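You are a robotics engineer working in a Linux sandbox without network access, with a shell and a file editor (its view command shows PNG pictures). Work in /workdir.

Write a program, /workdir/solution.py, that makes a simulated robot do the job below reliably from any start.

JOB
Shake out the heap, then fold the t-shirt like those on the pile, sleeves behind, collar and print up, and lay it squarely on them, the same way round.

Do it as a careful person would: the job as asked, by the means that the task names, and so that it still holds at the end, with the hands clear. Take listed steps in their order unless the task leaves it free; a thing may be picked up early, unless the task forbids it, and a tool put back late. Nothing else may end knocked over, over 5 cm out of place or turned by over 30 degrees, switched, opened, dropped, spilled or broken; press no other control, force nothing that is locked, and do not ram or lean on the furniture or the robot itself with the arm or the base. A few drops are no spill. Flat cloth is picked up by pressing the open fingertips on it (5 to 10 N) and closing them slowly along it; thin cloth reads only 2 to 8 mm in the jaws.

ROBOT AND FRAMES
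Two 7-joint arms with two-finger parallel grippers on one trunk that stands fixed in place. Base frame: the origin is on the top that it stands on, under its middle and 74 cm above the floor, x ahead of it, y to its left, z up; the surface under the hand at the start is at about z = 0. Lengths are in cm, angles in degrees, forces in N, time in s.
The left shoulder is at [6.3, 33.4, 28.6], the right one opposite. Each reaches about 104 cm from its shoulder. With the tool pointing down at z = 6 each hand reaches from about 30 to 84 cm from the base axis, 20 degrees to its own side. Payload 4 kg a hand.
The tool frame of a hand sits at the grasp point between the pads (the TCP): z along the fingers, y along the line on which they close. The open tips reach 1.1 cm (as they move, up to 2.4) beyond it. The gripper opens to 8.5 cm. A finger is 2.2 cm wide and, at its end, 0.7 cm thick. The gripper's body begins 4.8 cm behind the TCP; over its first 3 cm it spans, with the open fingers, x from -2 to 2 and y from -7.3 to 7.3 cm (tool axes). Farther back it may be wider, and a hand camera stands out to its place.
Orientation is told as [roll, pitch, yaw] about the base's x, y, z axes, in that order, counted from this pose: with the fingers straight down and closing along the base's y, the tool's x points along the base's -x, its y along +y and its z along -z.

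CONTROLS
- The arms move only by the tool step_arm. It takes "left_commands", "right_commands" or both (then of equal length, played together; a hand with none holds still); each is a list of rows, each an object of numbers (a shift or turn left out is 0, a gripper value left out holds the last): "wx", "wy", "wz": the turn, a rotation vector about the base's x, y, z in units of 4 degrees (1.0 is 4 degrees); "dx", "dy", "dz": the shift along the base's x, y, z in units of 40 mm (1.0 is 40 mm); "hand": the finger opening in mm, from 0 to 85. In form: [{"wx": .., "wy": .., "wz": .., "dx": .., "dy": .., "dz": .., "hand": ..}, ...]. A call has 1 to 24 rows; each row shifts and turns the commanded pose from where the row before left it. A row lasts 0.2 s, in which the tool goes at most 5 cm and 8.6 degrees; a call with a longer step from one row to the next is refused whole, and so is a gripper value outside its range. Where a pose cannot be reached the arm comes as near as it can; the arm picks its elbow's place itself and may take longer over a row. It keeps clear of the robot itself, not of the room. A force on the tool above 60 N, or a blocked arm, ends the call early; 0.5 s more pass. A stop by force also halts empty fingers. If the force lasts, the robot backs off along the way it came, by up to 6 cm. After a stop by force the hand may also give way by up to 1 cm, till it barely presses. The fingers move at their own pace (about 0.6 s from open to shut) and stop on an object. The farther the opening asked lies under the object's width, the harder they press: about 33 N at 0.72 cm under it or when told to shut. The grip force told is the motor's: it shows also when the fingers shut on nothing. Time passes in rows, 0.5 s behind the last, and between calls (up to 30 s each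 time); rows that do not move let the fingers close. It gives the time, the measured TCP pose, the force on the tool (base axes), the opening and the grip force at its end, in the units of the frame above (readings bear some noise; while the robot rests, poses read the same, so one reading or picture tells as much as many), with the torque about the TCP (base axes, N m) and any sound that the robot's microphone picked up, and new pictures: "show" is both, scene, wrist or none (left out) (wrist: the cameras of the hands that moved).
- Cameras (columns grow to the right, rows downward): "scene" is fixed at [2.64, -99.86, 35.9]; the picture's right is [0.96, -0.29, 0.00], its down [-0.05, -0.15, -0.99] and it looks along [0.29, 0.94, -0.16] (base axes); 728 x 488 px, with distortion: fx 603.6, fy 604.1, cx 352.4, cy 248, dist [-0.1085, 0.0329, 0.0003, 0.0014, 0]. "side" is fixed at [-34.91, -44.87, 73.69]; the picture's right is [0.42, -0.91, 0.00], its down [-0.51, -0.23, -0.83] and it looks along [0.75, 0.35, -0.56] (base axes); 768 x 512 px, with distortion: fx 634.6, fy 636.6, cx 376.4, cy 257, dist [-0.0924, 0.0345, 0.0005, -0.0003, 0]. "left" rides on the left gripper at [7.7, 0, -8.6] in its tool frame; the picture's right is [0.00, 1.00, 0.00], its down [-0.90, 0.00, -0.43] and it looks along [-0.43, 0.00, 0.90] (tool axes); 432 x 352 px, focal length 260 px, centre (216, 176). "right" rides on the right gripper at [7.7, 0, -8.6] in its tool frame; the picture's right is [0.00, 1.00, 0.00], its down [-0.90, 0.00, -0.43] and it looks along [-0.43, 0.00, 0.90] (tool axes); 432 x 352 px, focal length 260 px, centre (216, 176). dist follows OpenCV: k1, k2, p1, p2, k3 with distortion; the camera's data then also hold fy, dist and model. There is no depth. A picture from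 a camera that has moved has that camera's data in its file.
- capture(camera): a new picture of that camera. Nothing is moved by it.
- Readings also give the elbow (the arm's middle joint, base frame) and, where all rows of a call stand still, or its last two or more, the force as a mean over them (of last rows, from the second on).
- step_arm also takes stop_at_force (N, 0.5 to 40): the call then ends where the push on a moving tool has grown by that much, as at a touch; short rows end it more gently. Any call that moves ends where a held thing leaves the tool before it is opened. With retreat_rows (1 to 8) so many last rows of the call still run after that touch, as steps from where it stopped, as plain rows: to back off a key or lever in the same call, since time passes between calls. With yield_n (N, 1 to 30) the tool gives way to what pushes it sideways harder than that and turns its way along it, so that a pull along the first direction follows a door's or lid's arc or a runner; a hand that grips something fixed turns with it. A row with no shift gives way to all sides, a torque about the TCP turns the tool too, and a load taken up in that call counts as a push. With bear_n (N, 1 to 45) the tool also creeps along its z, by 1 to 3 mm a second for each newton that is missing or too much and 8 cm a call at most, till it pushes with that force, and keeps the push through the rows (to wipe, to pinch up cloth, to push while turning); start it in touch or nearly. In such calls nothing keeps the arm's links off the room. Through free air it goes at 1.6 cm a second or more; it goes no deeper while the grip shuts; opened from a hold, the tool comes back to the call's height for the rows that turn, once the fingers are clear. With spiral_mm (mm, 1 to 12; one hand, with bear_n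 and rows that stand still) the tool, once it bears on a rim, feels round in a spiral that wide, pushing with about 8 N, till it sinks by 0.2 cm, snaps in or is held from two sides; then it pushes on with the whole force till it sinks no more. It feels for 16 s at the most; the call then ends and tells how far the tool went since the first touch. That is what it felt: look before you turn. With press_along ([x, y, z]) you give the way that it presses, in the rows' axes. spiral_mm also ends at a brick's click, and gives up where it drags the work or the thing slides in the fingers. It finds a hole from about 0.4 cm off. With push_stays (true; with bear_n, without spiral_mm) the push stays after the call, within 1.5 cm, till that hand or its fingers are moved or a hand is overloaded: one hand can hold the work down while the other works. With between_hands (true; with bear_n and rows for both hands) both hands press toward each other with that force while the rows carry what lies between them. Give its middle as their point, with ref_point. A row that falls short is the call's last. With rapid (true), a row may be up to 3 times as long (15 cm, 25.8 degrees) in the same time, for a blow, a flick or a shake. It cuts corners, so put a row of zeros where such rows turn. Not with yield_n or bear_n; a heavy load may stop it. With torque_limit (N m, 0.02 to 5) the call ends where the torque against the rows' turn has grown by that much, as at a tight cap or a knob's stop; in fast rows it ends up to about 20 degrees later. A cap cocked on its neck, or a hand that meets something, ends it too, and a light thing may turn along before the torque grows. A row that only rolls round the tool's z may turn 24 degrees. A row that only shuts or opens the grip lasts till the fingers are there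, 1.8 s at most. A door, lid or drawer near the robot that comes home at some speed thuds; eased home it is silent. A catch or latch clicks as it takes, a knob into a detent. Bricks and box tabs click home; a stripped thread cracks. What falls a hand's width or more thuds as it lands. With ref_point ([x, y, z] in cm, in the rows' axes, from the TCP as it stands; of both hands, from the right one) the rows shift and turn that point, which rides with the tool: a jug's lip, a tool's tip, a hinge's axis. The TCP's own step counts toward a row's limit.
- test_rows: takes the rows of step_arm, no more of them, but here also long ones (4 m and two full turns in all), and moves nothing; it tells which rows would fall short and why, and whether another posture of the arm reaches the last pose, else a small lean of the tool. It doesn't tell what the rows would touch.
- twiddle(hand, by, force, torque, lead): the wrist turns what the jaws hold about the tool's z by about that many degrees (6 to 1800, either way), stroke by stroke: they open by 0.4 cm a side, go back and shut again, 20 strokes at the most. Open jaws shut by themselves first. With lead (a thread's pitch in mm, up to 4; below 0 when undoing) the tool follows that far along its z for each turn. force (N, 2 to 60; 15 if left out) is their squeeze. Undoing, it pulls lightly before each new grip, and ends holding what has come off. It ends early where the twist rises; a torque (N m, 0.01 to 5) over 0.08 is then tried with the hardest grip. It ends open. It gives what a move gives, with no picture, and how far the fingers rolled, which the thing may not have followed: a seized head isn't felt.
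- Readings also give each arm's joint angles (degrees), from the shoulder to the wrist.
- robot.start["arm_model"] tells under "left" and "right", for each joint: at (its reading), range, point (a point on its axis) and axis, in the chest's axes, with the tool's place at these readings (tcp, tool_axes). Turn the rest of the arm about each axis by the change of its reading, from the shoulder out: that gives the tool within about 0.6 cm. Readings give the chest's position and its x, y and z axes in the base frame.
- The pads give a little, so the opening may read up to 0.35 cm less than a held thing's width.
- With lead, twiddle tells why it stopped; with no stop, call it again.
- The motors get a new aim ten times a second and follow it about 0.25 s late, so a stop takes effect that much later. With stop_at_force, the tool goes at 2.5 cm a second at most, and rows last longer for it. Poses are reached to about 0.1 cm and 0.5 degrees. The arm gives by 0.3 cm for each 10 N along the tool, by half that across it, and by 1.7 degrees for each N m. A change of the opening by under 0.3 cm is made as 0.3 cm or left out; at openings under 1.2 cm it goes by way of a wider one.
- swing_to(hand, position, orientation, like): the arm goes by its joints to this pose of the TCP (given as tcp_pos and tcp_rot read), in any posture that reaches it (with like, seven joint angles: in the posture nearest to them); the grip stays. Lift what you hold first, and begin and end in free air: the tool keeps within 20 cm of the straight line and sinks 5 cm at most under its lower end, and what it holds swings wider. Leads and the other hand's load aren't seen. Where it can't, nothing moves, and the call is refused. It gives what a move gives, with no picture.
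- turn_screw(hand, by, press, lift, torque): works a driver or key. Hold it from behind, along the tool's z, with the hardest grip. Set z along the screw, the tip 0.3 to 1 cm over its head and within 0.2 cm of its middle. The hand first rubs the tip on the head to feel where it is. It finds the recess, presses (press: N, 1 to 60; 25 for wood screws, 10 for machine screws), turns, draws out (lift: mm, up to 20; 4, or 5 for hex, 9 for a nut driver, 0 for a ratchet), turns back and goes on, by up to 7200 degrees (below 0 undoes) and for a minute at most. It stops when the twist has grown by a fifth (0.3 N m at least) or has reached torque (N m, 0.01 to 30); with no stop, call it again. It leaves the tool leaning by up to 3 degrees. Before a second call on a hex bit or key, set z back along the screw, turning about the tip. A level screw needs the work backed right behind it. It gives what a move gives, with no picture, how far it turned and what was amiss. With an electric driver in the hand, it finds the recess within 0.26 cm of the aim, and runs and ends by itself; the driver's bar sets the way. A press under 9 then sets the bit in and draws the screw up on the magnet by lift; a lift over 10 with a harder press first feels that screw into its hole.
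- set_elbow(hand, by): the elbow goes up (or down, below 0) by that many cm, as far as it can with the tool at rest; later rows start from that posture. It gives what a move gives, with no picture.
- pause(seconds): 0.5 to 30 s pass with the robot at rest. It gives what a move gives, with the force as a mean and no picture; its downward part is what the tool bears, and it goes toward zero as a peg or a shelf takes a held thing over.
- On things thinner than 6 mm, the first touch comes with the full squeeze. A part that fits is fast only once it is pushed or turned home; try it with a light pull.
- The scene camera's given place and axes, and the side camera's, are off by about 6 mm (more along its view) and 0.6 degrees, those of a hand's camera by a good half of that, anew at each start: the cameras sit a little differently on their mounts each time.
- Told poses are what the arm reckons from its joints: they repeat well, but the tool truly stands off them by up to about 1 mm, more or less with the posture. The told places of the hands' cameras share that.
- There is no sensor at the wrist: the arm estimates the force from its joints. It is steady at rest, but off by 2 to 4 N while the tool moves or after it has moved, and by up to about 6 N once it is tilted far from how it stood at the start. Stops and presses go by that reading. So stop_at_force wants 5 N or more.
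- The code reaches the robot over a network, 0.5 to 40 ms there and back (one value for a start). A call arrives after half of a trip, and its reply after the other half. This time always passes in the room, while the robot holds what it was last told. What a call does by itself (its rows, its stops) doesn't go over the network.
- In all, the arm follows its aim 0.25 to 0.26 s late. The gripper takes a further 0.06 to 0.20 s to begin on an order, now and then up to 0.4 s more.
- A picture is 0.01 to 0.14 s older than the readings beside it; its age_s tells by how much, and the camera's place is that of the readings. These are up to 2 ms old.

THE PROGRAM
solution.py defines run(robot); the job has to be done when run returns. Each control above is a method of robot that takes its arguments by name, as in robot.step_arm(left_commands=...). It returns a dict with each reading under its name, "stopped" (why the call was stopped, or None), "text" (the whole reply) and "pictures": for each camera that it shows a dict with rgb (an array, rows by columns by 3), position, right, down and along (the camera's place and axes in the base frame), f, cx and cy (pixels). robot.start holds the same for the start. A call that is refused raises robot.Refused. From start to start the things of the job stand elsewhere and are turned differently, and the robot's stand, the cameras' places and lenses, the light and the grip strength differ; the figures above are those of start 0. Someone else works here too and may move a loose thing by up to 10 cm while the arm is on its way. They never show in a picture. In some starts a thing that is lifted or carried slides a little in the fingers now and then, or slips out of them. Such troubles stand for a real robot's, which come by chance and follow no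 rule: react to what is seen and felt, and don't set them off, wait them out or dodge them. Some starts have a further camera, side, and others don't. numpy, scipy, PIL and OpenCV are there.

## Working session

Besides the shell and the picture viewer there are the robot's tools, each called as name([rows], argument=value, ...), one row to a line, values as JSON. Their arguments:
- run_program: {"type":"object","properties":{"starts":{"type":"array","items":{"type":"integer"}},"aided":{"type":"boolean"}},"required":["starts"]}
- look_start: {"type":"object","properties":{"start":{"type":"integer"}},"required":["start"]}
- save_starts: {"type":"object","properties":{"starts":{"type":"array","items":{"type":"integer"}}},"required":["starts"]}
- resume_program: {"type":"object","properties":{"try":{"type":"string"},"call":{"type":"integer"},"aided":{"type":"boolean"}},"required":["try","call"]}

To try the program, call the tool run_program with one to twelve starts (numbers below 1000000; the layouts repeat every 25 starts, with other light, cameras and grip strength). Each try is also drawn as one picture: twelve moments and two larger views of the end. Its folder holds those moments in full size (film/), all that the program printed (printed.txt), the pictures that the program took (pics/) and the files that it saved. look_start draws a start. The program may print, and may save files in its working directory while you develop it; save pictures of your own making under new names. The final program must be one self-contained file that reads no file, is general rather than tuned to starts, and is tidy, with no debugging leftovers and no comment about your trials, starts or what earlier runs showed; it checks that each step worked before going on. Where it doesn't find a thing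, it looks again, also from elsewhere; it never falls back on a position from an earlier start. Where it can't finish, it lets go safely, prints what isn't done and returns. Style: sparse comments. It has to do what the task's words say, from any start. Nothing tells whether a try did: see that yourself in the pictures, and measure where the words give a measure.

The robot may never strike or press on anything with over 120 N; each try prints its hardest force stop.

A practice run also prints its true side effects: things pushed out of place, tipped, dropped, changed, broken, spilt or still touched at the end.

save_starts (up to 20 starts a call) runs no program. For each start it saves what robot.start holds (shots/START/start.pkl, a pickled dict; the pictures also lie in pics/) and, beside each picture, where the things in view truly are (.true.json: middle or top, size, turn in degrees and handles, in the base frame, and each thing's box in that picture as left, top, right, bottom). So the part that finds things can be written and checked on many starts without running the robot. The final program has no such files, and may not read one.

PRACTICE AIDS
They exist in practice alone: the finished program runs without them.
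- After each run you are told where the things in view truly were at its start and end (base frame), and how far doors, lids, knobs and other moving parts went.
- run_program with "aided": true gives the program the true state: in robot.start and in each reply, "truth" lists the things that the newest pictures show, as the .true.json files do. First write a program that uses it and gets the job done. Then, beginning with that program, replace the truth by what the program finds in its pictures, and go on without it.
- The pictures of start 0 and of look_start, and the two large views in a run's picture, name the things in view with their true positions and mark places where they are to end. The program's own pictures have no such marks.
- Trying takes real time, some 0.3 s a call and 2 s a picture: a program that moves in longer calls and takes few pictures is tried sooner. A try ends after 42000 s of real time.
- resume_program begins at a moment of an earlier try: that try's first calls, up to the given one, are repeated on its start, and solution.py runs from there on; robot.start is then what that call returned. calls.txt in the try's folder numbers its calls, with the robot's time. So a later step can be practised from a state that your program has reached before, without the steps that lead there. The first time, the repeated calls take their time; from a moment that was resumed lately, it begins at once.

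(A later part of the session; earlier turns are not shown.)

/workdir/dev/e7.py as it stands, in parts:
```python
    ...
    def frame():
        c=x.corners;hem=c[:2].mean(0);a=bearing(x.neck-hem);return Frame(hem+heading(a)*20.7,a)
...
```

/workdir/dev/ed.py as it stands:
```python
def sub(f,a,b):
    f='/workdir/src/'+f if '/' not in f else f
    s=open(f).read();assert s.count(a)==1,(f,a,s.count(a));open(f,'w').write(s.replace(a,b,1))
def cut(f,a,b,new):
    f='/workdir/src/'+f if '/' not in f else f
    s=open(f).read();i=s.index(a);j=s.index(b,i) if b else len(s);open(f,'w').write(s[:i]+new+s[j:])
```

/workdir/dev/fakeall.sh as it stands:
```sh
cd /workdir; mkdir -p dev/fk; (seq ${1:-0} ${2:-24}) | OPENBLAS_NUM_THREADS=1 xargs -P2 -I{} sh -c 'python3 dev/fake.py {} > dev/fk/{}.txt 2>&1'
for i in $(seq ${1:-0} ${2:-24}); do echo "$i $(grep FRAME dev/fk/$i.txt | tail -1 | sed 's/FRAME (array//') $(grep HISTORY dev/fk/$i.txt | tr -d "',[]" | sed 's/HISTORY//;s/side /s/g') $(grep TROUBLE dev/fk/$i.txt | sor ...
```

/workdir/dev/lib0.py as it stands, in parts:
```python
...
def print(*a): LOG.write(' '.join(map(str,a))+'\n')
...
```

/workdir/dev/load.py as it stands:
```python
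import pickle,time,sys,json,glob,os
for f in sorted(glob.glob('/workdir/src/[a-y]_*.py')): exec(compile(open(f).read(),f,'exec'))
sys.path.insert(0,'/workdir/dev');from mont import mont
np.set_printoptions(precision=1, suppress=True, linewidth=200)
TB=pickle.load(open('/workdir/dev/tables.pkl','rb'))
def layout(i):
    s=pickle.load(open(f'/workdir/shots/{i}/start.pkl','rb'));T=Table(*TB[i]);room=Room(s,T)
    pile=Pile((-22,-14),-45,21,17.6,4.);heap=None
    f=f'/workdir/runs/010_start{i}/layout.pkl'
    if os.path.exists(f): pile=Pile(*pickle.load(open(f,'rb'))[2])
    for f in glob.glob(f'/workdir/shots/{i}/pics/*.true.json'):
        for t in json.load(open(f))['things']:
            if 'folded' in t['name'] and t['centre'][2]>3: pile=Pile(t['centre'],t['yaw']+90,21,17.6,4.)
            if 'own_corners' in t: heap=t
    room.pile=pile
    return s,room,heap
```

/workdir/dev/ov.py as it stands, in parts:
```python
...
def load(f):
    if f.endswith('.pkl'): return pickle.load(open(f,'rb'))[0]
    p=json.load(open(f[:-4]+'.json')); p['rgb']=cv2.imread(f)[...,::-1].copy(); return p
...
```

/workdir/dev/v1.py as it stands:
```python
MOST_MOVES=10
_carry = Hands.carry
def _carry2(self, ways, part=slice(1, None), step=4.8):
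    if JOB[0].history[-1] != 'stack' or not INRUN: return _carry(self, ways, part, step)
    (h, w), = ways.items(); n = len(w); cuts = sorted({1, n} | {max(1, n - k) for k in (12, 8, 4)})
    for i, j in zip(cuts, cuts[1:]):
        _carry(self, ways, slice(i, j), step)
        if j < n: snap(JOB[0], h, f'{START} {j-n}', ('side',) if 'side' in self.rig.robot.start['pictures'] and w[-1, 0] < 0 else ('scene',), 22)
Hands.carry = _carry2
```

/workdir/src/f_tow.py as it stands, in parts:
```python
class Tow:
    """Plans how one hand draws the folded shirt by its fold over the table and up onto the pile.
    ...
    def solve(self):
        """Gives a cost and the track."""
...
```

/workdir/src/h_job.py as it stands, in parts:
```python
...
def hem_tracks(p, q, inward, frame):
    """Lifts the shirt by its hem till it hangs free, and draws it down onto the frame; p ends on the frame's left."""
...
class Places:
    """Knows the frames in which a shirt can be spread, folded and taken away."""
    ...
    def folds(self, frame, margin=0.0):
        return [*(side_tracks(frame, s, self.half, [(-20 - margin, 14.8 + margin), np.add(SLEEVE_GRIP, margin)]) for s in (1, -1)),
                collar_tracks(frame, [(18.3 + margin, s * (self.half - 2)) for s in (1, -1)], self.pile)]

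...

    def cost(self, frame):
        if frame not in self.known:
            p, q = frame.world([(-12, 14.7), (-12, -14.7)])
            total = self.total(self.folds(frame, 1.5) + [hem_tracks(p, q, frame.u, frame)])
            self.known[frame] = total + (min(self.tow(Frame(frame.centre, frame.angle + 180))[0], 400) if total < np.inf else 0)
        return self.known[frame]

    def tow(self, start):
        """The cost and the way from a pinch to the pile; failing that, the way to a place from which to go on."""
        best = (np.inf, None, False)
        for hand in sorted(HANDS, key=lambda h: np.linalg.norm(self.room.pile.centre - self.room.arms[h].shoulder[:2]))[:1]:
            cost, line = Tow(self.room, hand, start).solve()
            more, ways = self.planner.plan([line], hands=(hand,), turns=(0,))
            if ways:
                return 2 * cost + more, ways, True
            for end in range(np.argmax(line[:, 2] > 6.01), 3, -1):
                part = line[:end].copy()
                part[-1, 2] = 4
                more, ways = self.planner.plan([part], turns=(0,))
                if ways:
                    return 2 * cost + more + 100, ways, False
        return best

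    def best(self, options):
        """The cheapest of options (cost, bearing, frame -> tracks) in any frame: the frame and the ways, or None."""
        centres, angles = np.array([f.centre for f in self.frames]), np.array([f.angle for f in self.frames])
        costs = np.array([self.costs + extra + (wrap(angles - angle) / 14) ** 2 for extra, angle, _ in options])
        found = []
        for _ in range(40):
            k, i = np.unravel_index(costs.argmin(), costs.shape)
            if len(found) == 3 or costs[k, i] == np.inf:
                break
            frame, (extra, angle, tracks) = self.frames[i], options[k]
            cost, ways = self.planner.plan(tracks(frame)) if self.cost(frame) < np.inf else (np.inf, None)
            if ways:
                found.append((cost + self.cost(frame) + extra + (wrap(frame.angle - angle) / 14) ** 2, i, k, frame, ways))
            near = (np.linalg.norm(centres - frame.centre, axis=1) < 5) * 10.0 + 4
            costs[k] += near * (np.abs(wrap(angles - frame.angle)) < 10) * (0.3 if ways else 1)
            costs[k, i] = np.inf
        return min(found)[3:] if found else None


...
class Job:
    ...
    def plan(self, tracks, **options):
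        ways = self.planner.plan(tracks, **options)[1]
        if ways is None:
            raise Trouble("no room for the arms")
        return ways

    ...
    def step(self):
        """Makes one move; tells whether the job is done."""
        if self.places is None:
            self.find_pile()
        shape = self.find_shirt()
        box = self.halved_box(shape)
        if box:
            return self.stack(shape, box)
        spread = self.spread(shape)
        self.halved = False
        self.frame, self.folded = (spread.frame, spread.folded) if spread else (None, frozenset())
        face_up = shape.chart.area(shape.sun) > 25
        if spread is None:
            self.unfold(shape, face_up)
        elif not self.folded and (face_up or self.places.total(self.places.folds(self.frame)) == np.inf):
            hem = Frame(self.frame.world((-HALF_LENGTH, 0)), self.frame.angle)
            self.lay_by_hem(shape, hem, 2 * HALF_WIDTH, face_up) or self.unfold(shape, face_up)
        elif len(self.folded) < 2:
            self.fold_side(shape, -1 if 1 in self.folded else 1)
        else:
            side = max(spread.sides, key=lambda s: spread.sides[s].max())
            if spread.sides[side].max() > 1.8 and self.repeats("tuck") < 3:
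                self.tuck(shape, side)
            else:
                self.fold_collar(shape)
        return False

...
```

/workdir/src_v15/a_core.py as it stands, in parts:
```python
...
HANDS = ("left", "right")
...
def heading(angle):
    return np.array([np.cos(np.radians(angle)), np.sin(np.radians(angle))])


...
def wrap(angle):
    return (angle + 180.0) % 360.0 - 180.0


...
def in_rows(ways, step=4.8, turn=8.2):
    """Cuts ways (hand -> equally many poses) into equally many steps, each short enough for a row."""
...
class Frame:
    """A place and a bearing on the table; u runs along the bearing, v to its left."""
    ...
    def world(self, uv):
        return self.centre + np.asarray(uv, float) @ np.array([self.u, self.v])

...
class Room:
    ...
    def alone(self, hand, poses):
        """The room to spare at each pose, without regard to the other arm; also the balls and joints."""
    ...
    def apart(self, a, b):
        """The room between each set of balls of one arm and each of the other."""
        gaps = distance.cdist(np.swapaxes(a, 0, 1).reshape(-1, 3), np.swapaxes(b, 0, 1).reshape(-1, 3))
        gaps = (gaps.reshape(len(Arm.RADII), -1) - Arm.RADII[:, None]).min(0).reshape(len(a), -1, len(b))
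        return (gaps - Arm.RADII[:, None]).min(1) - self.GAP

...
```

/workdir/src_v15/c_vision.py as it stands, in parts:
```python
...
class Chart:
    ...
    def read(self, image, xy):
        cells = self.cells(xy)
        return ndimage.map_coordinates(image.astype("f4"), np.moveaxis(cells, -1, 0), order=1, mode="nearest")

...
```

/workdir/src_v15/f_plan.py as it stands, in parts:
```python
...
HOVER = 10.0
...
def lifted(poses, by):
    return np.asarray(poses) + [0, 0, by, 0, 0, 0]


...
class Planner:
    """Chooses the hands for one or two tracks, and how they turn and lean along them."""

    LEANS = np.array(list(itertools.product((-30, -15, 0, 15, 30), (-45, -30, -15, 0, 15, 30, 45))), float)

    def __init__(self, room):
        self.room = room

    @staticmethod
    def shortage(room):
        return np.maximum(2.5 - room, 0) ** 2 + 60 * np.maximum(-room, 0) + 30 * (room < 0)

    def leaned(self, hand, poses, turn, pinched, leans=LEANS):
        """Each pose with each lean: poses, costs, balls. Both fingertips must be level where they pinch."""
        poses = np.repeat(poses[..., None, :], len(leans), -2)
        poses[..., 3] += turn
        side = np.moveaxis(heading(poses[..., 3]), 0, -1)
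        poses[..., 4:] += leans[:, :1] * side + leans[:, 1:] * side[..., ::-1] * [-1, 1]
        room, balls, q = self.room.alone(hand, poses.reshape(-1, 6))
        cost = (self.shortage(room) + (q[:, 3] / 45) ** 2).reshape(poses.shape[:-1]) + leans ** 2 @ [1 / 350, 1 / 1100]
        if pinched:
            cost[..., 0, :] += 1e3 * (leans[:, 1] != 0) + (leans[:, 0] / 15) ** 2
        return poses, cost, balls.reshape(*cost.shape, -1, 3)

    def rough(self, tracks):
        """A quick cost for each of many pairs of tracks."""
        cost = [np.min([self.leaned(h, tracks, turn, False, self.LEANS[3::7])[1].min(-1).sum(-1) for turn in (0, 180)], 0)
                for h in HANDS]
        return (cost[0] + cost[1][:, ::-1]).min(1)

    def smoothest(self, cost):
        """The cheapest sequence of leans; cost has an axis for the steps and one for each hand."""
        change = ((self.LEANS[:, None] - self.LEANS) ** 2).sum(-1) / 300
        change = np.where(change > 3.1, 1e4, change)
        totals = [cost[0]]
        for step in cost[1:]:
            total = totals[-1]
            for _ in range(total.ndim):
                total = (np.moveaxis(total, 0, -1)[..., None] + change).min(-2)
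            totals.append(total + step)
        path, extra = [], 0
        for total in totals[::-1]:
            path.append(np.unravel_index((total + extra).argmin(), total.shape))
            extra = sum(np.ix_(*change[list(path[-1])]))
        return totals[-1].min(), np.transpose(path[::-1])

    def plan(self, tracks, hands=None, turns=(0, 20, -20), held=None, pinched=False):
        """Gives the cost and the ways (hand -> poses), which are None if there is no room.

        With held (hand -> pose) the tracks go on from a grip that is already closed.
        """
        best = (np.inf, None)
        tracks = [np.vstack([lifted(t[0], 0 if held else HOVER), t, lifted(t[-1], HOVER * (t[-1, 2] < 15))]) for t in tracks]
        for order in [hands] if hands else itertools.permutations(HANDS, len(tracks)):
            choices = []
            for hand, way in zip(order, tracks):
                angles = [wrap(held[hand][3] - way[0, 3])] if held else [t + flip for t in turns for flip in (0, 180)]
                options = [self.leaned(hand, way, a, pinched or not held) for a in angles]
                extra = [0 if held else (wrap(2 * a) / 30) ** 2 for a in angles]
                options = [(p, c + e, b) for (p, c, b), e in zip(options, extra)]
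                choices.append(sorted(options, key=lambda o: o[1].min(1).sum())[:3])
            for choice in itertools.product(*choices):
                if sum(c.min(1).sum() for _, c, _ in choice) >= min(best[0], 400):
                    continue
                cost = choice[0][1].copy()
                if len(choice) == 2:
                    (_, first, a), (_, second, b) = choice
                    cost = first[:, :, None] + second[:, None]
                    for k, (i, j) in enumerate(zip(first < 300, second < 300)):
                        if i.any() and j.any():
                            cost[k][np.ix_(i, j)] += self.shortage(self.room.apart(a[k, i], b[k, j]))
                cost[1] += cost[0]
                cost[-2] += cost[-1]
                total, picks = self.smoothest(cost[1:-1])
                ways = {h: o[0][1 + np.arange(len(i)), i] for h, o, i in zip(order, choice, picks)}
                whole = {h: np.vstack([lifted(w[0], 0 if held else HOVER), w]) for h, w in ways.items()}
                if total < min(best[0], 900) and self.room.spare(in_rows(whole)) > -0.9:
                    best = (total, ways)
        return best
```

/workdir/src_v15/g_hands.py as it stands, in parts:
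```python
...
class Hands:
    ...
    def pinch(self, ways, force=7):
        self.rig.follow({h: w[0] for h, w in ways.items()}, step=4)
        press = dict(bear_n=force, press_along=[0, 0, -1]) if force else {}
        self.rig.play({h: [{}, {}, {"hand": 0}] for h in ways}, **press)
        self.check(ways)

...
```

```bash
cd /workdir && cat > dev/robust.py <<'E'
exec(open('/workdir/dev/load.py').read())
FR={0:(43,-3,255),1:(25,0,270),2:(37,15,150),3:(34,6,195),4:(31,-3,285),8:(37,15,150),9:(37,15,135),10:(37,-6,330),12:(31,3,270),13:(28,0,270),15:(31,-6,270),16:(34,0,300),18:(37,-3,225),19:(34,9,120),20:(37,12,150),22:(34,6,195)}
rng=np.random.default_rng(1);t0=time.time();tot=0
for i,f in FR.items():
    s,room,_=layout(i);room.pile.length,room.pile.width=22.3,18.5;pl=Planner(room);P=Places.__new__(Places);P.half=9.25;P.pile=room.pile;out=[]
    for k in range(5):
        F=Frame(np.array(f[:2])+rng.normal(0,1.3,2),f[2]+rng.normal(0,3));c=[pl.plan(t)[0] for t in P.folds(F)];out.append('/'.join('--' if x==np.inf else f'{x:.0f}' for x in c));tot+=np.isinf(c).sum()
    print(i,f,*out)
print(tot,time.time()-t0)
E
OPENBLAS_NUM_THREADS=1 python3 dev/robust.py
```

```text
0 (43, -3, 255) 4/1/41 4/1/41 4/1/41 4/1/42 4/1/40
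1 (25, 0, 270) 28/133/41 15/166/43 32/187/40 10/--/152 19/170/41
2 (37, 15, 150) 23/36/42 13/37/39 16/21/40 13/24/41 13/26/40
3 (34, 6, 195) 3/9/-- 3/10/-- 3/15/-- 3/3/-- 5/6/--
4 (31, -3, 285) 7/90/57 8/120/56 9/30/56 9/31/33 7/121/58
8 (37, 15, 150) 6/30/36 8/33/36 7/21/36 8/36/36 8/36/36
9 (37, 15, 135) 7/26/40 8/6/152 7/7/49 8/16/37 8/27/43
10 (37, -6, 330) 20/10/59 142/8/-- 37/11/66 33/12/63 31/6/60
12 (31, 3, 270) 7/110/40 6/40/31 7/89/43 7/58/35 7/121/37
13 (28, 0, 270) 9/94/35 8/60/39 13/42/37 9/59/37 12/62/32
15 (31, -6, 270) 27/55/44 15/51/43 17/115/63 35/40/47 23/132/43
16 (34, 0, 300) 23/9/37 6/149/40 5/105/39 9/63/49 6/--/48
18 (37, -3, 225) 13/8/45 64/3/47 5/14/92 42/14/44 --/8/62
19 (34, 9, 120) 8/8/65 30/12/42 6/10/44 6/6/59 6/9/51
20 (37, 12, 150) 6/17/37 11/13/36 10/15/37 6/20/38 10/15/36
22 (34, 6, 195) 6/3/-- 7/6/-- 8/11/-- 4/11/-- 9/8/--
14 34.13443660736084
```

```bash
cd /workdir && cat > dev/t1.py <<'E'
exec(open('/workdir/dev/load.py').read())
s,room,_=layout(22);room.pile.length,room.pile.width=22.3,18.5;pl=Planner(room);P=Places.__new__(Places);P.half=9.25;P.pile=room.pile
sp=room.spare
def spare(w,moving=True):
    r=sp(w,moving);print('spare',r,list(w))
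    B=[]
    for h,x in w.items():
        a,b,q=room.alone(h,x);B.append(b);print(h,'room',a.min().round(1),'dq',np.abs(np.diff(q,axis=0)).max(0));print(np.c_[x,q][::2].round(0))
    print(room.apart(*B).diagonal());return r
room.spare=spare
print(pl.plan(P.folds(Frame((34,6),195))[2])[0])
E
python3 dev/t1.py | head -120
```

```text
spare -50.0 ['left', 'right']
left room 0.1 dq [  7.1  10.5  11.2 114.   33.9 117.9]
[[ 18.  -6.  13. 645.  -8.  29. -71.  18. 139.  15.  -8. -11.]
 [ 18.  -6.   3. 645.  -8.  29. -71.  38. 143.   4. -32.   0.]
 [ 20.  -5.   7. 645.   4.  23. -59.  29. 132. -87.  15. 100.]
 [ 22.  -5.  12. 645.  16.  20. -48.  28. 119. -44.  38.  64.]
 [ 27.  -3.  16. 645.  29.  23. -35.  32. 106. -42.  61.  67.]
 [ 35.  -1.  18. 645.  34.  25. -25.  39.  90. -37.  78.  67.]
 [ 44.   1.  17. 645.  39.  26. -19.  52.  69. -35.  92.  66.]
 [ 52.   3.  12. 645.  29.  23. -17.  57.  62. -30.  85.  67.]
 [ 53.   4.   7. 645.  17.  30. -14.  54.  77. -38.  65.  82.]]
right room -1.3 dq [ 6.6  5.4  6.7  7.7  7.  11.8]
[[ 14.   8.  13. 485. -17.  25.  90.  44.  84. -17.  78. -27.]
 [ 14.   8.   3. 485. -17.  25.  90.  53.  87. -18.  67. -24.]
 [ 16.   9.   7. 485. -24.  20.  93.  47.  91. -25.  66. -17.]
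 [ 19.   9.  12. 485. -28.  11.  92.  39.  97. -32.  61. -13.]
 [ 23.  11.  16. 485. -28.  -3.  87.  29. 107. -40.  47. -10.]
 [ 32.  13.  18. 485. -24.  -2.  74.  30.  96. -30.  49. -32.]
 [ 40.  15.  17. 485. -30.  -9.  67.  34.  96. -42.  37. -27.]
 [ 48.  17.  12. 485. -28.  -9.  59.  44.  86. -35.  33. -39.]
 [ 50.  18.   7. 485. -32.  -0.  62.  53.  78. -45.  41. -31.]]
[-4.4 -4.6 -3.5 -2.  -1.   0.2  1.5  1.6  1.9  2.   2.   1.9  1.8  1.5  1.   1.2  1.2  1. ]
spare -5.550969743566274 ['left', 'right']
left room 5.0 dq [5.8 5.1 7.8 6.1 7.6 9.2]
[[ 18.  -6.  13. 665.   9. -12. -70.  35.  95.  -4.  64. -12.]
 [ 18.  -6.   3. 665.   9. -12. -70.  45.  99.  -5.  51. -11.]
 [ 20.  -5.   9. 665.  20.  -5. -59.  39.  99. -17.  58.   7.]
 [ 26.  -4.  15. 665.  25.  -3. -49.  37.  90. -18.  72.  14.]
 [ 34.  -1.  18. 665.  29.  -1. -39.  42.  76. -17.  86.  21.]
 [ 40.   0.  18. 665.  34.   8. -29.  47.  70. -23.  91.  31.]
 [ 45.   1.  17. 665.  39.  21. -20.  54.  63. -31.  95.  41.]
 [ 49.   2.  14. 665.  43.  32. -14.  62.  58. -39.  98.  49.]
 [ 52.   3.  11. 665.  45.  42. -10.  72.  49. -46. 103.  54.]
 [ 54.   4.   5. 665.  35.  35. -11.  72.  52. -39.  90.  56.]]
right room 0.6 dq [3.9 4.9 4.  8.2 6.6 7.1]
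[[ 14.   8.  13. 485.  -9.  12.  85.  35.  96. -11.  61. -33.]
 [ 14.   8.   3. 485.  -9.  12.  85.  44.  99. -13.  49. -30.]
 [ 16.   9.   9. 485. -18.   6.  89.  36. 104. -24.  47. -19.]
 [ 22.  10.  15. 485. -27.  -2.  87.  29. 107. -38.  47. -11.]
 [ 30.  13.  18. 485. -34.  -9.  80.  28. 108. -53.  41.  -4.]
 [ 36.  14.  18. 485. -34. -10.  72.  30. 104. -53.  37. -12.]
 [ 41.  15.  17. 485. -31. -10.  66.  34.  96. -44.  35. -26.]
 [ 45.  16.  14. 485. -29.  -9.  62.  39.  91. -40.  34. -33.]
 [ 48.  17.  11. 485. -27.  -9.  58.  45.  85. -35.  33. -39.]
 [ 50.  18.   5. 485. -26.  -8.  56.  53.  82. -37.  28. -38.]]
[-5.6 -4.  -4.3 -0.8  0.6  1.7  1.8  2.1  2.5  2.5  2.2  2.   1.9  1.9  1.9  1.9  1.8  1.4  0.7]
spare -4.151908288552908 ['left', 'right']
left room 1.7 dq [ 5.8  7.4  8.9 31.3 16.2 31.8]
[[  18.   -6.   13.  445.    1.   15.  -67.   21.  123.  -17.   24. -137.]
 [  18.   -6.    3.  445.    1.   15.  -67.   35.  128.  -59.    8.  -94.]
 [  20.   -5.    8.  445.   11.    5.  -61.   33.  113.  -20.   37. -130.]
 [  24.   -4.   13.  445.   18.   -0.  -54.   33.   99.  -16.   60. -129.]
 [  32.   -2.   17.  445.   22.    1.  -43.   36.   87.  -16.   74. -121.]
 [  40.    0.   18.  445.   20.    3.  -35.   39.   77.  -14.   79. -116.]
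 [  49.    2.   14.  445.   16.    4.  -29.   46.   70.  -12.   77. -110.]
 [  53.    4.    8.  445.   11.    6.  -26.   51.   72.  -11.   65. -106.]]
right room 0.6 dq [ 6.5  7.2  6.8  8.7  6.7 12.4]
[[ 14.   8.  13. 485.  -9.  12.  85.  35.  96. -11.  61. -33.]
 [ 14.   8.   3. 485.  -9.  12.  85.  44.  99. -13.  48. -30.]
 [ 16.   9.   8. 485. -16.   7.  88.  38. 104. -22.  47. -21.]
 [ 20.  10.  13. 485. -24.   0.  88.  31. 106. -34.  47. -13.]
 [ 28.  12.  17. 485. -32.  -7.  82.  28. 108. -48.  43.  -7.]
 [ 37.  14.  18. 485. -34. -10.  72.  31. 103. -52.  37. -13.]
 [ 45.  16.  14. 485. -29.  -9.  62.  39.  91. -40.  34. -33.]
 [ 49.  18.   8. 485. -31.  -2.  61.  51.  80. -43.  40. -32.]]
[-3.7 -3.7 -4.2 -2.3 -0.4  1.   1.7  2.4  2.2  2.   1.5  1.1  1.1  0.6  0.9  0.4]
spare -50.0 ['right', 'left']
right room -5.3 dq [  3.3  13.3   7.1 151.2  64.8 151.1]
[[  18.   -6.   13.  465.    8.  -29.   37.   14.  147.   79.   28. -142.]
 [  18.   -6.    3.  465.    8.  -29.   37.   40.  152.  -52.  -36.  -19.]
 [  19.   -5.    6.  465.   20.  -26.   32.   35.  139.   75.   34. -147.]
 [  20.   -5.    9.  465.   33.  -22.   29.   36.  125.   47.   50. -118.]
 [  23.   -4.   12.  465.   39.  -21.   27.   37.  114.   39.   65. -107.]
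 [  27.   -3.   16.  465.   42.  -20.   26.   38.  103.   36.   76. -100.]
 [  31.   -2.   17.  465.   32.  -22.   25.   34.  102.   36.   70. -100.]
 [  34.   -1.   18.  465.   23.  -25.   25.   30.  103.   36.   64. -101.]
 [  39.   -0.   18.  465.   13.  -23.   28.   29.  100.   32.   57.  -96.]
 [  46.    2.   17.  465.    3.  -14.   34.   33.   90.   16.   53.  -81.]
 [  51.    3.   13.  465.   -9.   -4.   40.   39.   86.   -3.   45.  -63.]
 [  54.    4.    5.  465.  -10.   -3.   40.   50.   81.   -6.   40.  -61.]]
left room 0.8 dq [14.7  9.4  8.4 21.  11.9 32.9]
[[ 14.   8.  13. 645.   0.   0. -71.  12. 134.   0.  34.   4.]
 [ 14.   8.   3. 645.   0.   0. -71.  29. 141.   0.  10.   4.]
 [ 15.   9.   6. 645.  -5.  -1. -75.  25. 140.  19.  17. -19.]
 [ 16.   9.   9. 645. -11.  -3. -80.  19. 138.  26.  26. -29.]
 [ 19.  10.  12. 645.  -8.   4. -67.  10. 139.  14.  25.  -5.]
 [ 23.  11.  16. 645.   1.  16. -38.   4. 137. -25.  32.  57.]
 [ 27.  12.  17. 645.  14.  19. -22.  14. 126. -30.  50.  75.]
 [ 30.  13.  18. 645.  27.  23. -13.  25. 113. -30.  68.  80.]
 [ 35.  14.  18. 645.  36.  25.  -8.  36.  98. -29.  82.  80.]
 [ 42.  16.  17. 645.  40.  26.  -5.  47.  82. -27.  92.  79.]
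 [ 47.  17.  13. 645.  43.  27.  -3.  59.  67. -27.  98.  79.]
 [ 50.  18.   5. 645.  44.  27.  -2.  71.  55. -26. 100.  80.]]
[-1.6 -1.6 -1.6 -1.4 -0.8  0.   1.1  2.   1.7  1.7  1.8  0.9  0.3  0.3  0.8  1.7  1.8  1.6  1.7  2.   2.4  2.3  2.3]
spare -50.0 ['right', 'left']
right room -0.6 dq [  5.4  10.4  11.6 123.9  31.9 127.2]
[[ 18.  -6.  13. 465.   4. -14.  54.  12. 138.  30.  23. -78.]
 [ 18.  -6.   3. 465.   4. -14.  54.  31. 144. -67. -13.  17.]
 [ 20.  -5.   9. 465.  17. -11.  44.  26. 129.  35.  35. -92.]
 [ 26.  -4.  15. 465.  23.  -9.  37.  26. 111.  25.  58. -84.]
 [ 34.  -1.  18. 465.  27.  -8.  33.  35.  89.  22.  76. -81.]
 [ 43.   1.  17. 465.  21. -10.  31.  41.  75.  20.  77. -81.]
 [ 51.   3.  13. 465.   9. -13.  30.  46.  74.  18.  63. -83.]
 [ 54.   4.   5. 465.   9. -13.  29.  56.  69.  19.  58. -86.]]
left room -6.7 dq [ 11.9   9.3   5.6  35.2  15.1 338.3]
[[  14.    8.   13.  445.    0.    0.  -71.   12.  134.    0.   34. -156.]
 [  14.    8.    3.  445.    0.    0.  -71.   29.  141.    0.   10. -156.]
 [  16.    9.    9.  445.  -11.    1.  -79.   18.  142.   32.   20.  165.]
 [  22.   10.   15.  445.  -11.    2.  -64.    6.  136.   17.   32. -163.]
 [  31.   13.   18.  445.   -6.    4.  -41.    7.  126.    2.   40. -128.]
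 [  39.   15.   17.  445.  -13.    6.  -29.   11.  124.    3.   30. -116.]
 [  47.   17.   13.  445.  -25.    8.  -23.   21.  130.   29.    4. -136.]
 [  50.   18.    5.  445.  -26.    9.  -18.   36.  129.    3.  -12. -106.]]
[-1.6 -1.6 -1.6 -0.6  1.   1.7  1.7  1.7  1.6  1.8  2.   2.3  2.6  2.7  2.7]
spare -50.0 ['right', 'left']
right room -0.6 dq [  5.   10.6   9.4 131.2  30.3 135.1]
[[  18.   -6.   13.  465.    4.  -14.   54.   12.  138.   30.   23.  -78.]
 [  18.   -6.    3.  465.    4.  -14.   54.   31.  144.  -66.  -13.   15.]
 [  19.   -5.    6.  465.   17.  -11.   45.   30.  132.   43.   29. -101.]
 [  20.   -5.    9.  465.   30.   -7.   39.   34.  118.   31.   53.  -91.]Traceback (most recent call last):
  File "/workdir/dev/t1.py", line 11, in <module>
    print(pl.plan(P.folds(Frame((34,6),195))[2])[0])
          ~~~~~~~^^^^^^^^^^^^^^^^^^^^^^^^^^^^^^^
  File "/workdir/src/f_plan.py", line 113, in plan
    if total < min(best[0], 900) and self.room.spare(in_rows(whole)) > -0.9:
                                     ~~~~~~~~~~~~~~~^^^^^^^^^^^^^^^^
  File "/workdir/dev/t1.py", line 8, in spare
    a,b,q=room.alone(h,x);B.append(b);print(h,'room',a.min().round(1),'dq',np.abs(np.diff(q,axis=0)).max(0));print(np.c_[x,q][::2].round(0))
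                                      ~~~~~^^^^^^^^^^^^^^^^^^^^^^^^^^^^^^^^^^^^^^^^^^^^^^^^^^^^^^^^^^^^^^^^^
BrokenPipeError: [Errno 32] Broken pipe
```

```bash
cd /workdir && cat > dev/e1.py <<'E'
exec(open('/workdir/dev/ed.py').read())
cut('f_plan.py','    @staticmethod\n    def shortage',None,'''    @staticmethod
    def shortage(room):
        return np.maximum(2.5 - room, 0) ** 2 + 60 * np.maximum(-room, 0) + 30 * (room < 0) + 300 * (room < -0.7)

    def leaned(self, hand, poses, turn, pinched, leans=LEANS):
        """Each pose with each lean: poses, costs, balls, joints. Both fingertips must be level where they pinch."""
        poses = np.repeat(poses[..., None, :], len(leans), -2)
        poses[..., 3] += turn
        side = np.moveaxis(heading(poses[..., 3]), 0, -1)
        poses[..., 4:] += leans[:, :1] * side + leans[:, 1:] * side[..., ::-1] * [-1, 1]
        room, balls, q = self.room.alone(hand, poses.reshape(-1, 6))
        cost = (self.shortage(room) + (q[:, 3] / 45) ** 2).reshape(poses.shape[:-1]) + leans ** 2 @ [1 / 350, 1 / 1100]
        if pinched:
            cost[..., 0, :] += 1e3 * (leans[:, 1] != 0) + (leans[:, 0] / 15) ** 2
        return poses, cost, balls.reshape(*cost.shape, -1, 3), q.reshape(*cost.shape, 6)

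    def rough(self, tracks):
        """A quick cost for each of many pairs of tracks."""
        cost = [np.min([self.leaned(h, tracks, turn, False, self.LEANS[3::7])[1].min(-1).sum(-1) for turn in (0, 180)], 0)
                for h in HANDS]
        return (cost[0] + cost[1][:, ::-1]).min(1)

    def changes(self, q):
        """What it costs to go from each lean to each, for every step of a track with these joint angles."""
        change = ((self.LEANS[:, None] - self.LEANS) ** 2).sum(-1) / 300
        jump = np.abs(q[:-1, :, None, 3] - q[1:, None, :, 3])
        return np.where(change > 3.1, 1e4, change) + (np.maximum(jump - 45, 0) / 4) ** 2

    @staticmethod
    def smoothest(cost, changes):
        """The cheapest sequence of leans; cost has an axis for the steps and one for each hand."""
        totals = [cost[0]]
        for k, step in enumerate(cost[1:]):
            total = totals[-1]
            for change in changes:
                total = (np.moveaxis(total, 0, -1)[..., None] + change[k]).min(-2)
            totals.append(total + step)
        path, extra = [], 0
        for k, total in reversed(list(enumerate(totals))):
            path.append(np.unravel_index((total + extra).argmin(), total.shape))
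            extra = sum(np.ix_(*[change[k - 1][:, i] for change, i in zip(changes, path[-1])]))
        return totals[-1].min(), np.transpose(path[::-1])

    def plan(self, tracks, hands=None, turns=(0, 20, -20), held=None, pinched=False):
        """Gives the cost and the ways (hand -> poses), which are None if there is no room.

        With held (hand -> pose) the tracks go on from a grip that is already closed.
        """
        tracks = [np.vstack([lifted(t[0], 0 if held else HOVER), t, lifted(t[-1], HOVER * (t[-1, 2] < 15))]) for t in tracks]
        choices = []
        for order in [hands] if hands else itertools.permutations(HANDS, len(tracks)):
            options = []
            for hand, way in zip(order, tracks):
                options.append([])
                for angle in [wrap(held[hand][3] - way[0, 3])] if held else [t + flip for t in turns for flip in (0, 180)]:
                    poses, cost, balls, q = self.leaned(hand, way, angle, pinched or not held)
                    options[-1].append((hand, poses, cost + (0 if held else (wrap(2 * angle) / 30) ** 2), balls, q))
            choices += [(sum(o[2].min(1).sum() for o in choice), choice) for choice in itertools.product(*options)]
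        best = (900, None)
        for least, choice in sorted(choices, key=lambda c: c[0]):
            if least >= min(best[0], 400):
                break
            order, poses, costs, balls, joints = zip(*choice)
            cost = costs[0].copy() if len(order) == 1 else self.paired(costs, balls, best[0])
            if cost is None:
                continue
            cost[1] += cost[0]
            cost[-2] += cost[-1]
            total, picks = self.smoothest(cost[1:-1], [self.changes(q[1:-1]) for q in joints])
            ways = {h: p[1 + np.arange(len(i)), i] for h, p, i in zip(order, poses, picks)}
            whole = {h: np.vstack([lifted(w[0], 0 if held else HOVER), w]) for h, w in ways.items()}
            if total < best[0] and self.room.spare(in_rows(whole)) > -1.2:
                best = (total, ways)
        return best if best[1] else (np.inf, None)

    def paired(self, costs, balls, most):
        """The costs of two hands' leans together, or None as soon as they are bound to exceed the most."""
        cost = costs[0][:, :, None] + costs[1][:, None]
        for k, (i, j) in enumerate(zip(costs[0] < 300, costs[1] < 300)):
            if not (i.any() and j.any()):
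                return None
            cost[k][np.ix_(i, j)] += self.shortage(self.room.apart(balls[0][k, i], balls[1][k, j]))
            if cost[k].min() > 300 or cost.min((1, 2)).sum() >= most:
                return None
        return cost
''')
E
python3 dev/e1.py; OPENBLAS_NUM_THREADS=1 python3 dev/robust.py
```

```text
0 (43, -3, 255) 4/1/41 4/1/40 4/1/40 4/1/40 4/1/40
1 (25, 0, 270) 28/133/41 15/462/40 32/485/40 10/567/66 19/467/41
2 (37, 15, 150) 23/36/42 13/37/39 16/21/40 13/24/41 13/26/40
3 (34, 6, 195) 3/9/62 3/10/60 3/15/110 3/3/79 5/6/68
4 (31, -3, 285) 7/42/49 8/57/56 9/30/50 9/31/33 7/58/46
8 (37, 15, 150) 6/30/36 8/33/36 7/21/36 8/36/36 8/36/36
9 (37, 15, 135) 7/26/40 8/6/49 7/7/49 8/16/37 8/27/43
10 (37, -6, 330) 20/10/46 145/8/60 37/11/43 33/12/49 31/6/49
12 (31, 3, 270) 7/38/40 6/40/31 7/89/43 7/58/35 7/62/37
13 (28, 0, 270) 9/94/35 8/57/38 13/42/37 9/56/37 12/61/32
15 (31, -6, 270) 27/37/45 15/51/43 17/60/51 35/40/47 23/38/43
16 (34, 0, 300) 23/9/37 6/430/40 5/107/39 9/63/49 6/239/48
18 (37, -3, 225) 13/8/48 64/3/50 5/14/49 42/14/44 --/8/58
19 (34, 9, 120) 8/8/54 28/6/42 6/10/37 6/6/40 6/9/39
20 (37, 12, 150) 6/17/37 11/13/36 10/15/37 6/20/38 10/15/36
22 (34, 6, 195) 6/3/110 7/6/73 8/11/-- 4/11/66 9/8/63
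2 25.078002452850342
```

```bash
cd /workdir && cat > dev/e1.py <<'E'
exec(open('/workdir/dev/ed.py').read())
cut('h_job.py','    def cost(self, frame):','    def best(self','''    def cost(self, frame):
        """The cost of all the moves in a frame, allowing for a shirt that comes to lie a little off."""
        if frame not in self.known:
            p, q = frame.world([(-12, 14.7), (-12, -14.7)])
            off = Frame(frame.world((-2, 0)), frame.angle)
            total = self.total(self.folds(frame, 1.5) + [hem_tracks(p, q, frame.u, frame)] + self.folds(off)[:2])
            self.known[frame] = total + (min(self.tow(Frame(frame.centre, frame.angle + 180))[0], 400) if total < np.inf else 0)
        return self.known[frame]

    def nearness(self, frame):
        """1 for the frames that are much like this one, else 0."""
        return np.array([np.linalg.norm(f.centre - frame.centre) < 5 and abs(wrap(f.angle - frame.angle)) < 10
                         for f in self.frames], float)

    def shun(self, frame):
        more = 150 * self.nearness(frame)
        self.costs += more
        self.known.update({f: self.cost(f) + m for f, m in zip(self.frames, more) if m})

    def tow(self, start):
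        """The cost and the way from a pinch to the pile; failing that, the way to a place from which to go on."""
        hand = min(HANDS, key=lambda h: np.linalg.norm(self.room.pile.centre - self.room.arms[h].shoulder[:2]))
        cost, line = Tow(self.room, hand, start).solve()
        more, ways = self.planner.plan([line], hands=(hand,), turns=(0,))
        if ways:
            return 2 * cost + more, ways, True
        for end in range(np.argmax(line[:, 2] > 6.01), 3, -1):
            part = line[:end].copy()
            part[-1, 2] = 4
            more, ways = self.planner.plan([part], turns=(0,))
            if ways:
                return 2 * cost + more + 100, ways, False
        return np.inf, None, False

''')
sub('h_job.py','''        elif not self.folded and (face_up or self.places.total(self.places.folds(self.frame)) == np.inf):
''','''        elif not self.folded and (face_up or not self.places.suits(self.frame)):
''')
sub('h_job.py','''    def shun(self, frame):
        more = 150 * self.nearness(frame)
        self.costs += more
        self.known.update({f: self.cost(f) + m for f, m in zip(self.frames, more) if m})
''','''    def suits(self, frame):
        """Whether a shirt can be folded where it lies; if not, frames like this one become dearer."""
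        if self.total(self.folds(frame)) < np.inf:
            return True
        more = 150 * self.nearness(frame)
        self.costs += more
        self.known.update({f: self.cost(f) + m for f, m in zip(self.frames, more) if m})
        return False
''')
E
python3 dev/e1.py; ./build.sh dev/r0.py dev/v1.py; time bash dev/fakeall.sh
```

```text
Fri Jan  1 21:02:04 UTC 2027
0 ([43., -3.]), 255.0, 106)  tips hem s1 s-1 half stack  0 14s
1 ([34., -6.]), 165.0, 439)  tips hem s1 s-1 half stack  1 15s
2 ([37., 15.]), 150.0, 217)  draw tips hem s1 s-1 half stack  2 17s
3 ([34.,  6.]), 195.0, 499)  draw tips hem s1 s-1 half stack  3 13s
4 ([31., -3.]), 285.0, 226)  tips hem s1 s-1 half stack  4 12s
5 ([43.,  0.]), 270.0, 111)  draw tips hem s1 s-1 half stack  5 16s
6 ([40., -3.]), 255.0, 128)  tips hem s1 s-1 half stack  6 15s
7 ([31.,  0.]), 285.0, 241)  tips hem s1 s-1 half stack  7 14s
8 ([34.,  6.]), 195.0, 504)  draw tips hem s1 s-1 half stack  8 19s
9 ([34.,  6.]), 195.0, 229)  draw tips hem s1 s-1 half stack  9 21s
10 FRAME None  draw draw draw draw draw draw draw draw draw draw draw draw  10 40s
11 ([40., -3.]), 255.0, 98)  tips hem s1 s-1 half stack  11 16s
12 ([34.,  6.]), 195.0, 398)  draw tips hem s1 s-1 half stack  12 19s
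13 ([28.,  0.]), 270.0, 258)  tips hem s1 s-1 half stack  13 17s
14 ([40., -3.]), 255.0, 101)  tips hem s1 s-1 half stack  14 16s
15 ([31., -9.]), 270.0, 265)  tips hem s1 s-1 half stack  15 14s
16 ([31.,  0.]), 285.0, 213)  tips hem s1 s-1 half stack  16 14s
17 ([31., -6.]), 270.0, 260)  tips hem s1 s-1 half stack  17 13s
18 ([34.,  6.]), 195.0, 175)  tips hem s1 s-1 half stack  18 15s
19 ([34.,  6.]), 195.0, 531)  draw tips hem s1 s-1 half stack stack  19 23s
20 ([34.,  6.]), 195.0, 520)  tips hem s1 s-1 half stack  20 23s
21 ([34.,  6.]), 195.0, 180)  tips hem s1 s-1 half stack  21 14s
22 ([34.,  9.]), 120.0, 146)  draw tips hem s1 s-1 half stack  22 17s
23 ([43., -3.]), 255.0, 124)  tips hem s1 s-1 half stack  23 13s
24 ([37., 12.]), 135.0, 298)  tips hem s1 s-1 half stack  24 16s
real	3m45.477s
user	6m53.381s
sys	0m7.646s
```

```bash
cd /workdir && cat > dev/e1.py <<'E'
exec(open('/workdir/dev/ed.py').read())
sub('h_job.py','''            off = Frame(frame.world((-2, 0)), frame.angle)
            total = self.total(self.folds(frame, 1.5) + [hem_tracks(p, q, frame.u, frame)] + self.folds(off)[:2])
            self.known[frame] = total + (min(self.tow(Frame(frame.centre, frame.angle + 180))[0], 400) if total < np.inf else 0)
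''','''            total = self.total(self.folds(frame) + [hem_tracks(p, q, frame.u, frame)])
            if total < np.inf:
                for tracks in self.folds(frame, 1.5) + self.folds(Frame(frame.world((-2, 0)), frame.angle))[:2]:
                    total += min(self.planner.plan(tracks)[0], 400) / 2
                total += min(self.tow(Frame(frame.centre, frame.angle + 180))[0], 400)
            self.known[frame] = total
''')
E
python3 dev/e1.py; ./build.sh dev/r0.py dev/v1.py; time bash dev/fakeall.sh; cat dev/fk/10.txt | cut -c1-200 | head -20
```

```text
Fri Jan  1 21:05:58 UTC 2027
0 ([43., -3.]), 255.0, 121)  tips hem s1 s-1 half stack  0 18s
1 ([34., -6.]), 165.0, 390)  tips hem s1 s-1 half stack  1 18s
2 ([37., 15.]), 150.0, 223)  draw tips hem s1 s-1 half stack  2 18s
3 ([34.,  6.]), 195.0, 518)  draw tips hem s1 s-1 half stack  3 16s
4 ([31., -3.]), 270.0, 233)  tips hem s1 s-1 half stack  4 13s
5 ([43., -3.]), 255.0, 126)  draw tips hem s1 s-1 half stack  5 16s
6 ([40., -3.]), 255.0, 148)  tips hem s1 s-1 half stack  6 17s
7 ([31.,  0.]), 285.0, 221)  tips hem s1 s-1 half stack  7 16s
8 ([34.,  6.]), 195.0, 518)  draw tips hem s1 s-1 half stack  8 20s
9 ([34.,  6.]), 195.0, 247)  draw tips hem s1 s-1 half stack  9 17s
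10 ([37., -6.]), 330.0, 406)  tips hem s1 s-1 half stack  10 22s
11 ([40., -3.]), 255.0, 118)  tips hem s1 s-1 half stack  11 17s
12 ([34.,  6.]), 195.0, 416)  draw tips hem s1 s-1 half stack  12 17s
13 ([28.,  0.]), 270.0, 274)  tips hem s1 s-1 half stack  13 17s
14 ([40., -3.]), 255.0, 121)  tips hem s1 s-1 half stack  14 17s
15 ([31., -6.]), 270.0, 282)  tips hem s1 s-1 half stack  15 15s
16 ([28.,  0.]), 285.0, 268)  tips hem s1 s-1 half stack  16 15s
17 ([31., -6.]), 270.0, 268)  tips hem s1 s-1 half stack  17 14s
18 ([34.,  6.]), 195.0, 195)  tips hem s1 s-1 half stack  18 15s
19 ([34.,  6.]), 195.0, 544)  draw tips hem s1 s-1 half stack stack  19 27s
20 ([34.,  6.]), 195.0, 539)  tips hem s1 s-1 half stack  20 26s
21 ([34.,  6.]), 195.0, 199)  tips hem s1 s-1 half stack  21 19s
22 ([34., 12.]), 135.0, 225)  draw tips hem s1 s-1 half stack  22 22s
23 ([43.,  3.]), 255.0, 134)  tips hem s1 s-1 half stack  23 16s
24 ([34.,  6.]), 195.0, 345)  tips hem s1 s-1 half stack  24 12s
TABLE [12.7 58. ] 45.0
PILE [ 26.7 -41.4] [54.5 22.3 18.6  4.4]
LOOK 0 area 295 sun 0 at [  3.2 -15.4] views 1 hems [] open None top None
FRAME (array([31., -6.]), 165.0, 868)
MOVE tips {'r': ([11.6, -19.6, 2.7, -3.4], [8.9, -22.9, 3.5]), 'l': ([-6.2, -11.9, 2.7, -23.4], [20.3, 19.7, 3.5])}
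LOOK 1 area 1015 sun 0 at [28.5 -5.3] views 1 hems [0.8, 6.5] open None top None
FRAME (array([37., -6.]), 330.0, 406)
MOVE hem {'r': ([38.6, -23.1, 2.7, -85.0], [28.6, 16.5, 3.0]), 'l': ([46.2, 5.0, 2.7, -125.0], [13.3, -10.0, 3.0])}
LOOK 2 area 1419 sun 0 at [36.7 -5.8] views 1 hems [3.0, 7.1] open None top None
SPREAD [] [37. -6.] -30 misfit 0.05 missing 0.2 beyond 0.2 hem 0.0..0.2 sides [[-0.0, 0.1, 0.2], [-0.0, 0.1, 0.1]]
MOVE side 1 {'l': ([27.3, 16.9, 2.7, -30.0], [21.8, 7.5, 3.3]), 'r': ([57.5, 1.7, 2.7, 170.0], [50.2, -10.9, 3.3])}
LOOK 3 area 1105 sun 0 at [34.7 -9.1] views 1 hems [7.5, 8.6] open None top None
SPREAD [1] [37.  -6.1] -30 misfit 0.04 missing 0.1 beyond 0.1 hem 0.1..0.2 sides [[-0.1, 0.0, 0.1], [-0.0, 0.0, 0.1]]
MOVE side -1 {'l': ([12.3, -9.0, 2.7, 330.0], [17.7, 0.3, 3.3]), 'r': ([40.4, -27.6, 2.7, 150.0], [47.7, -15.0, 3.3])}
LOOK 4 area 791 sun 0 at [36.6 -5.8] views 1 hems [] open None top None
SPREAD [-1, 1] [37.1 -6. ] -30 misfit 0.04 missing 0.1 beyond 0.1 hem 0.0..0.2 sides [[-0.1, -0.0, 0.1], [-0.1, -0.0, 0.0]]
MOVE half {'l': ([57.2, -9.2, 2.7, 420.2], [23.5, 10.1, 4.5]), 'r': ([50.0, -21.8, 2.7, 240.2], [16.3, -2.5, 4.5])}
LOOK 5 area 378 sun 37 at [27.4 -0.4] views 1 hems [] open None top None
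HALVED True (array([27.2, -0.3]), 148) [21.4 18.2 97.3] [-3.3 -0.1]
PILE [ 26.7 -41.4] [54.7 22.2 18.7  4.5]
real	3m52.053s
user	7m5.062s
sys	0m7.727s
```

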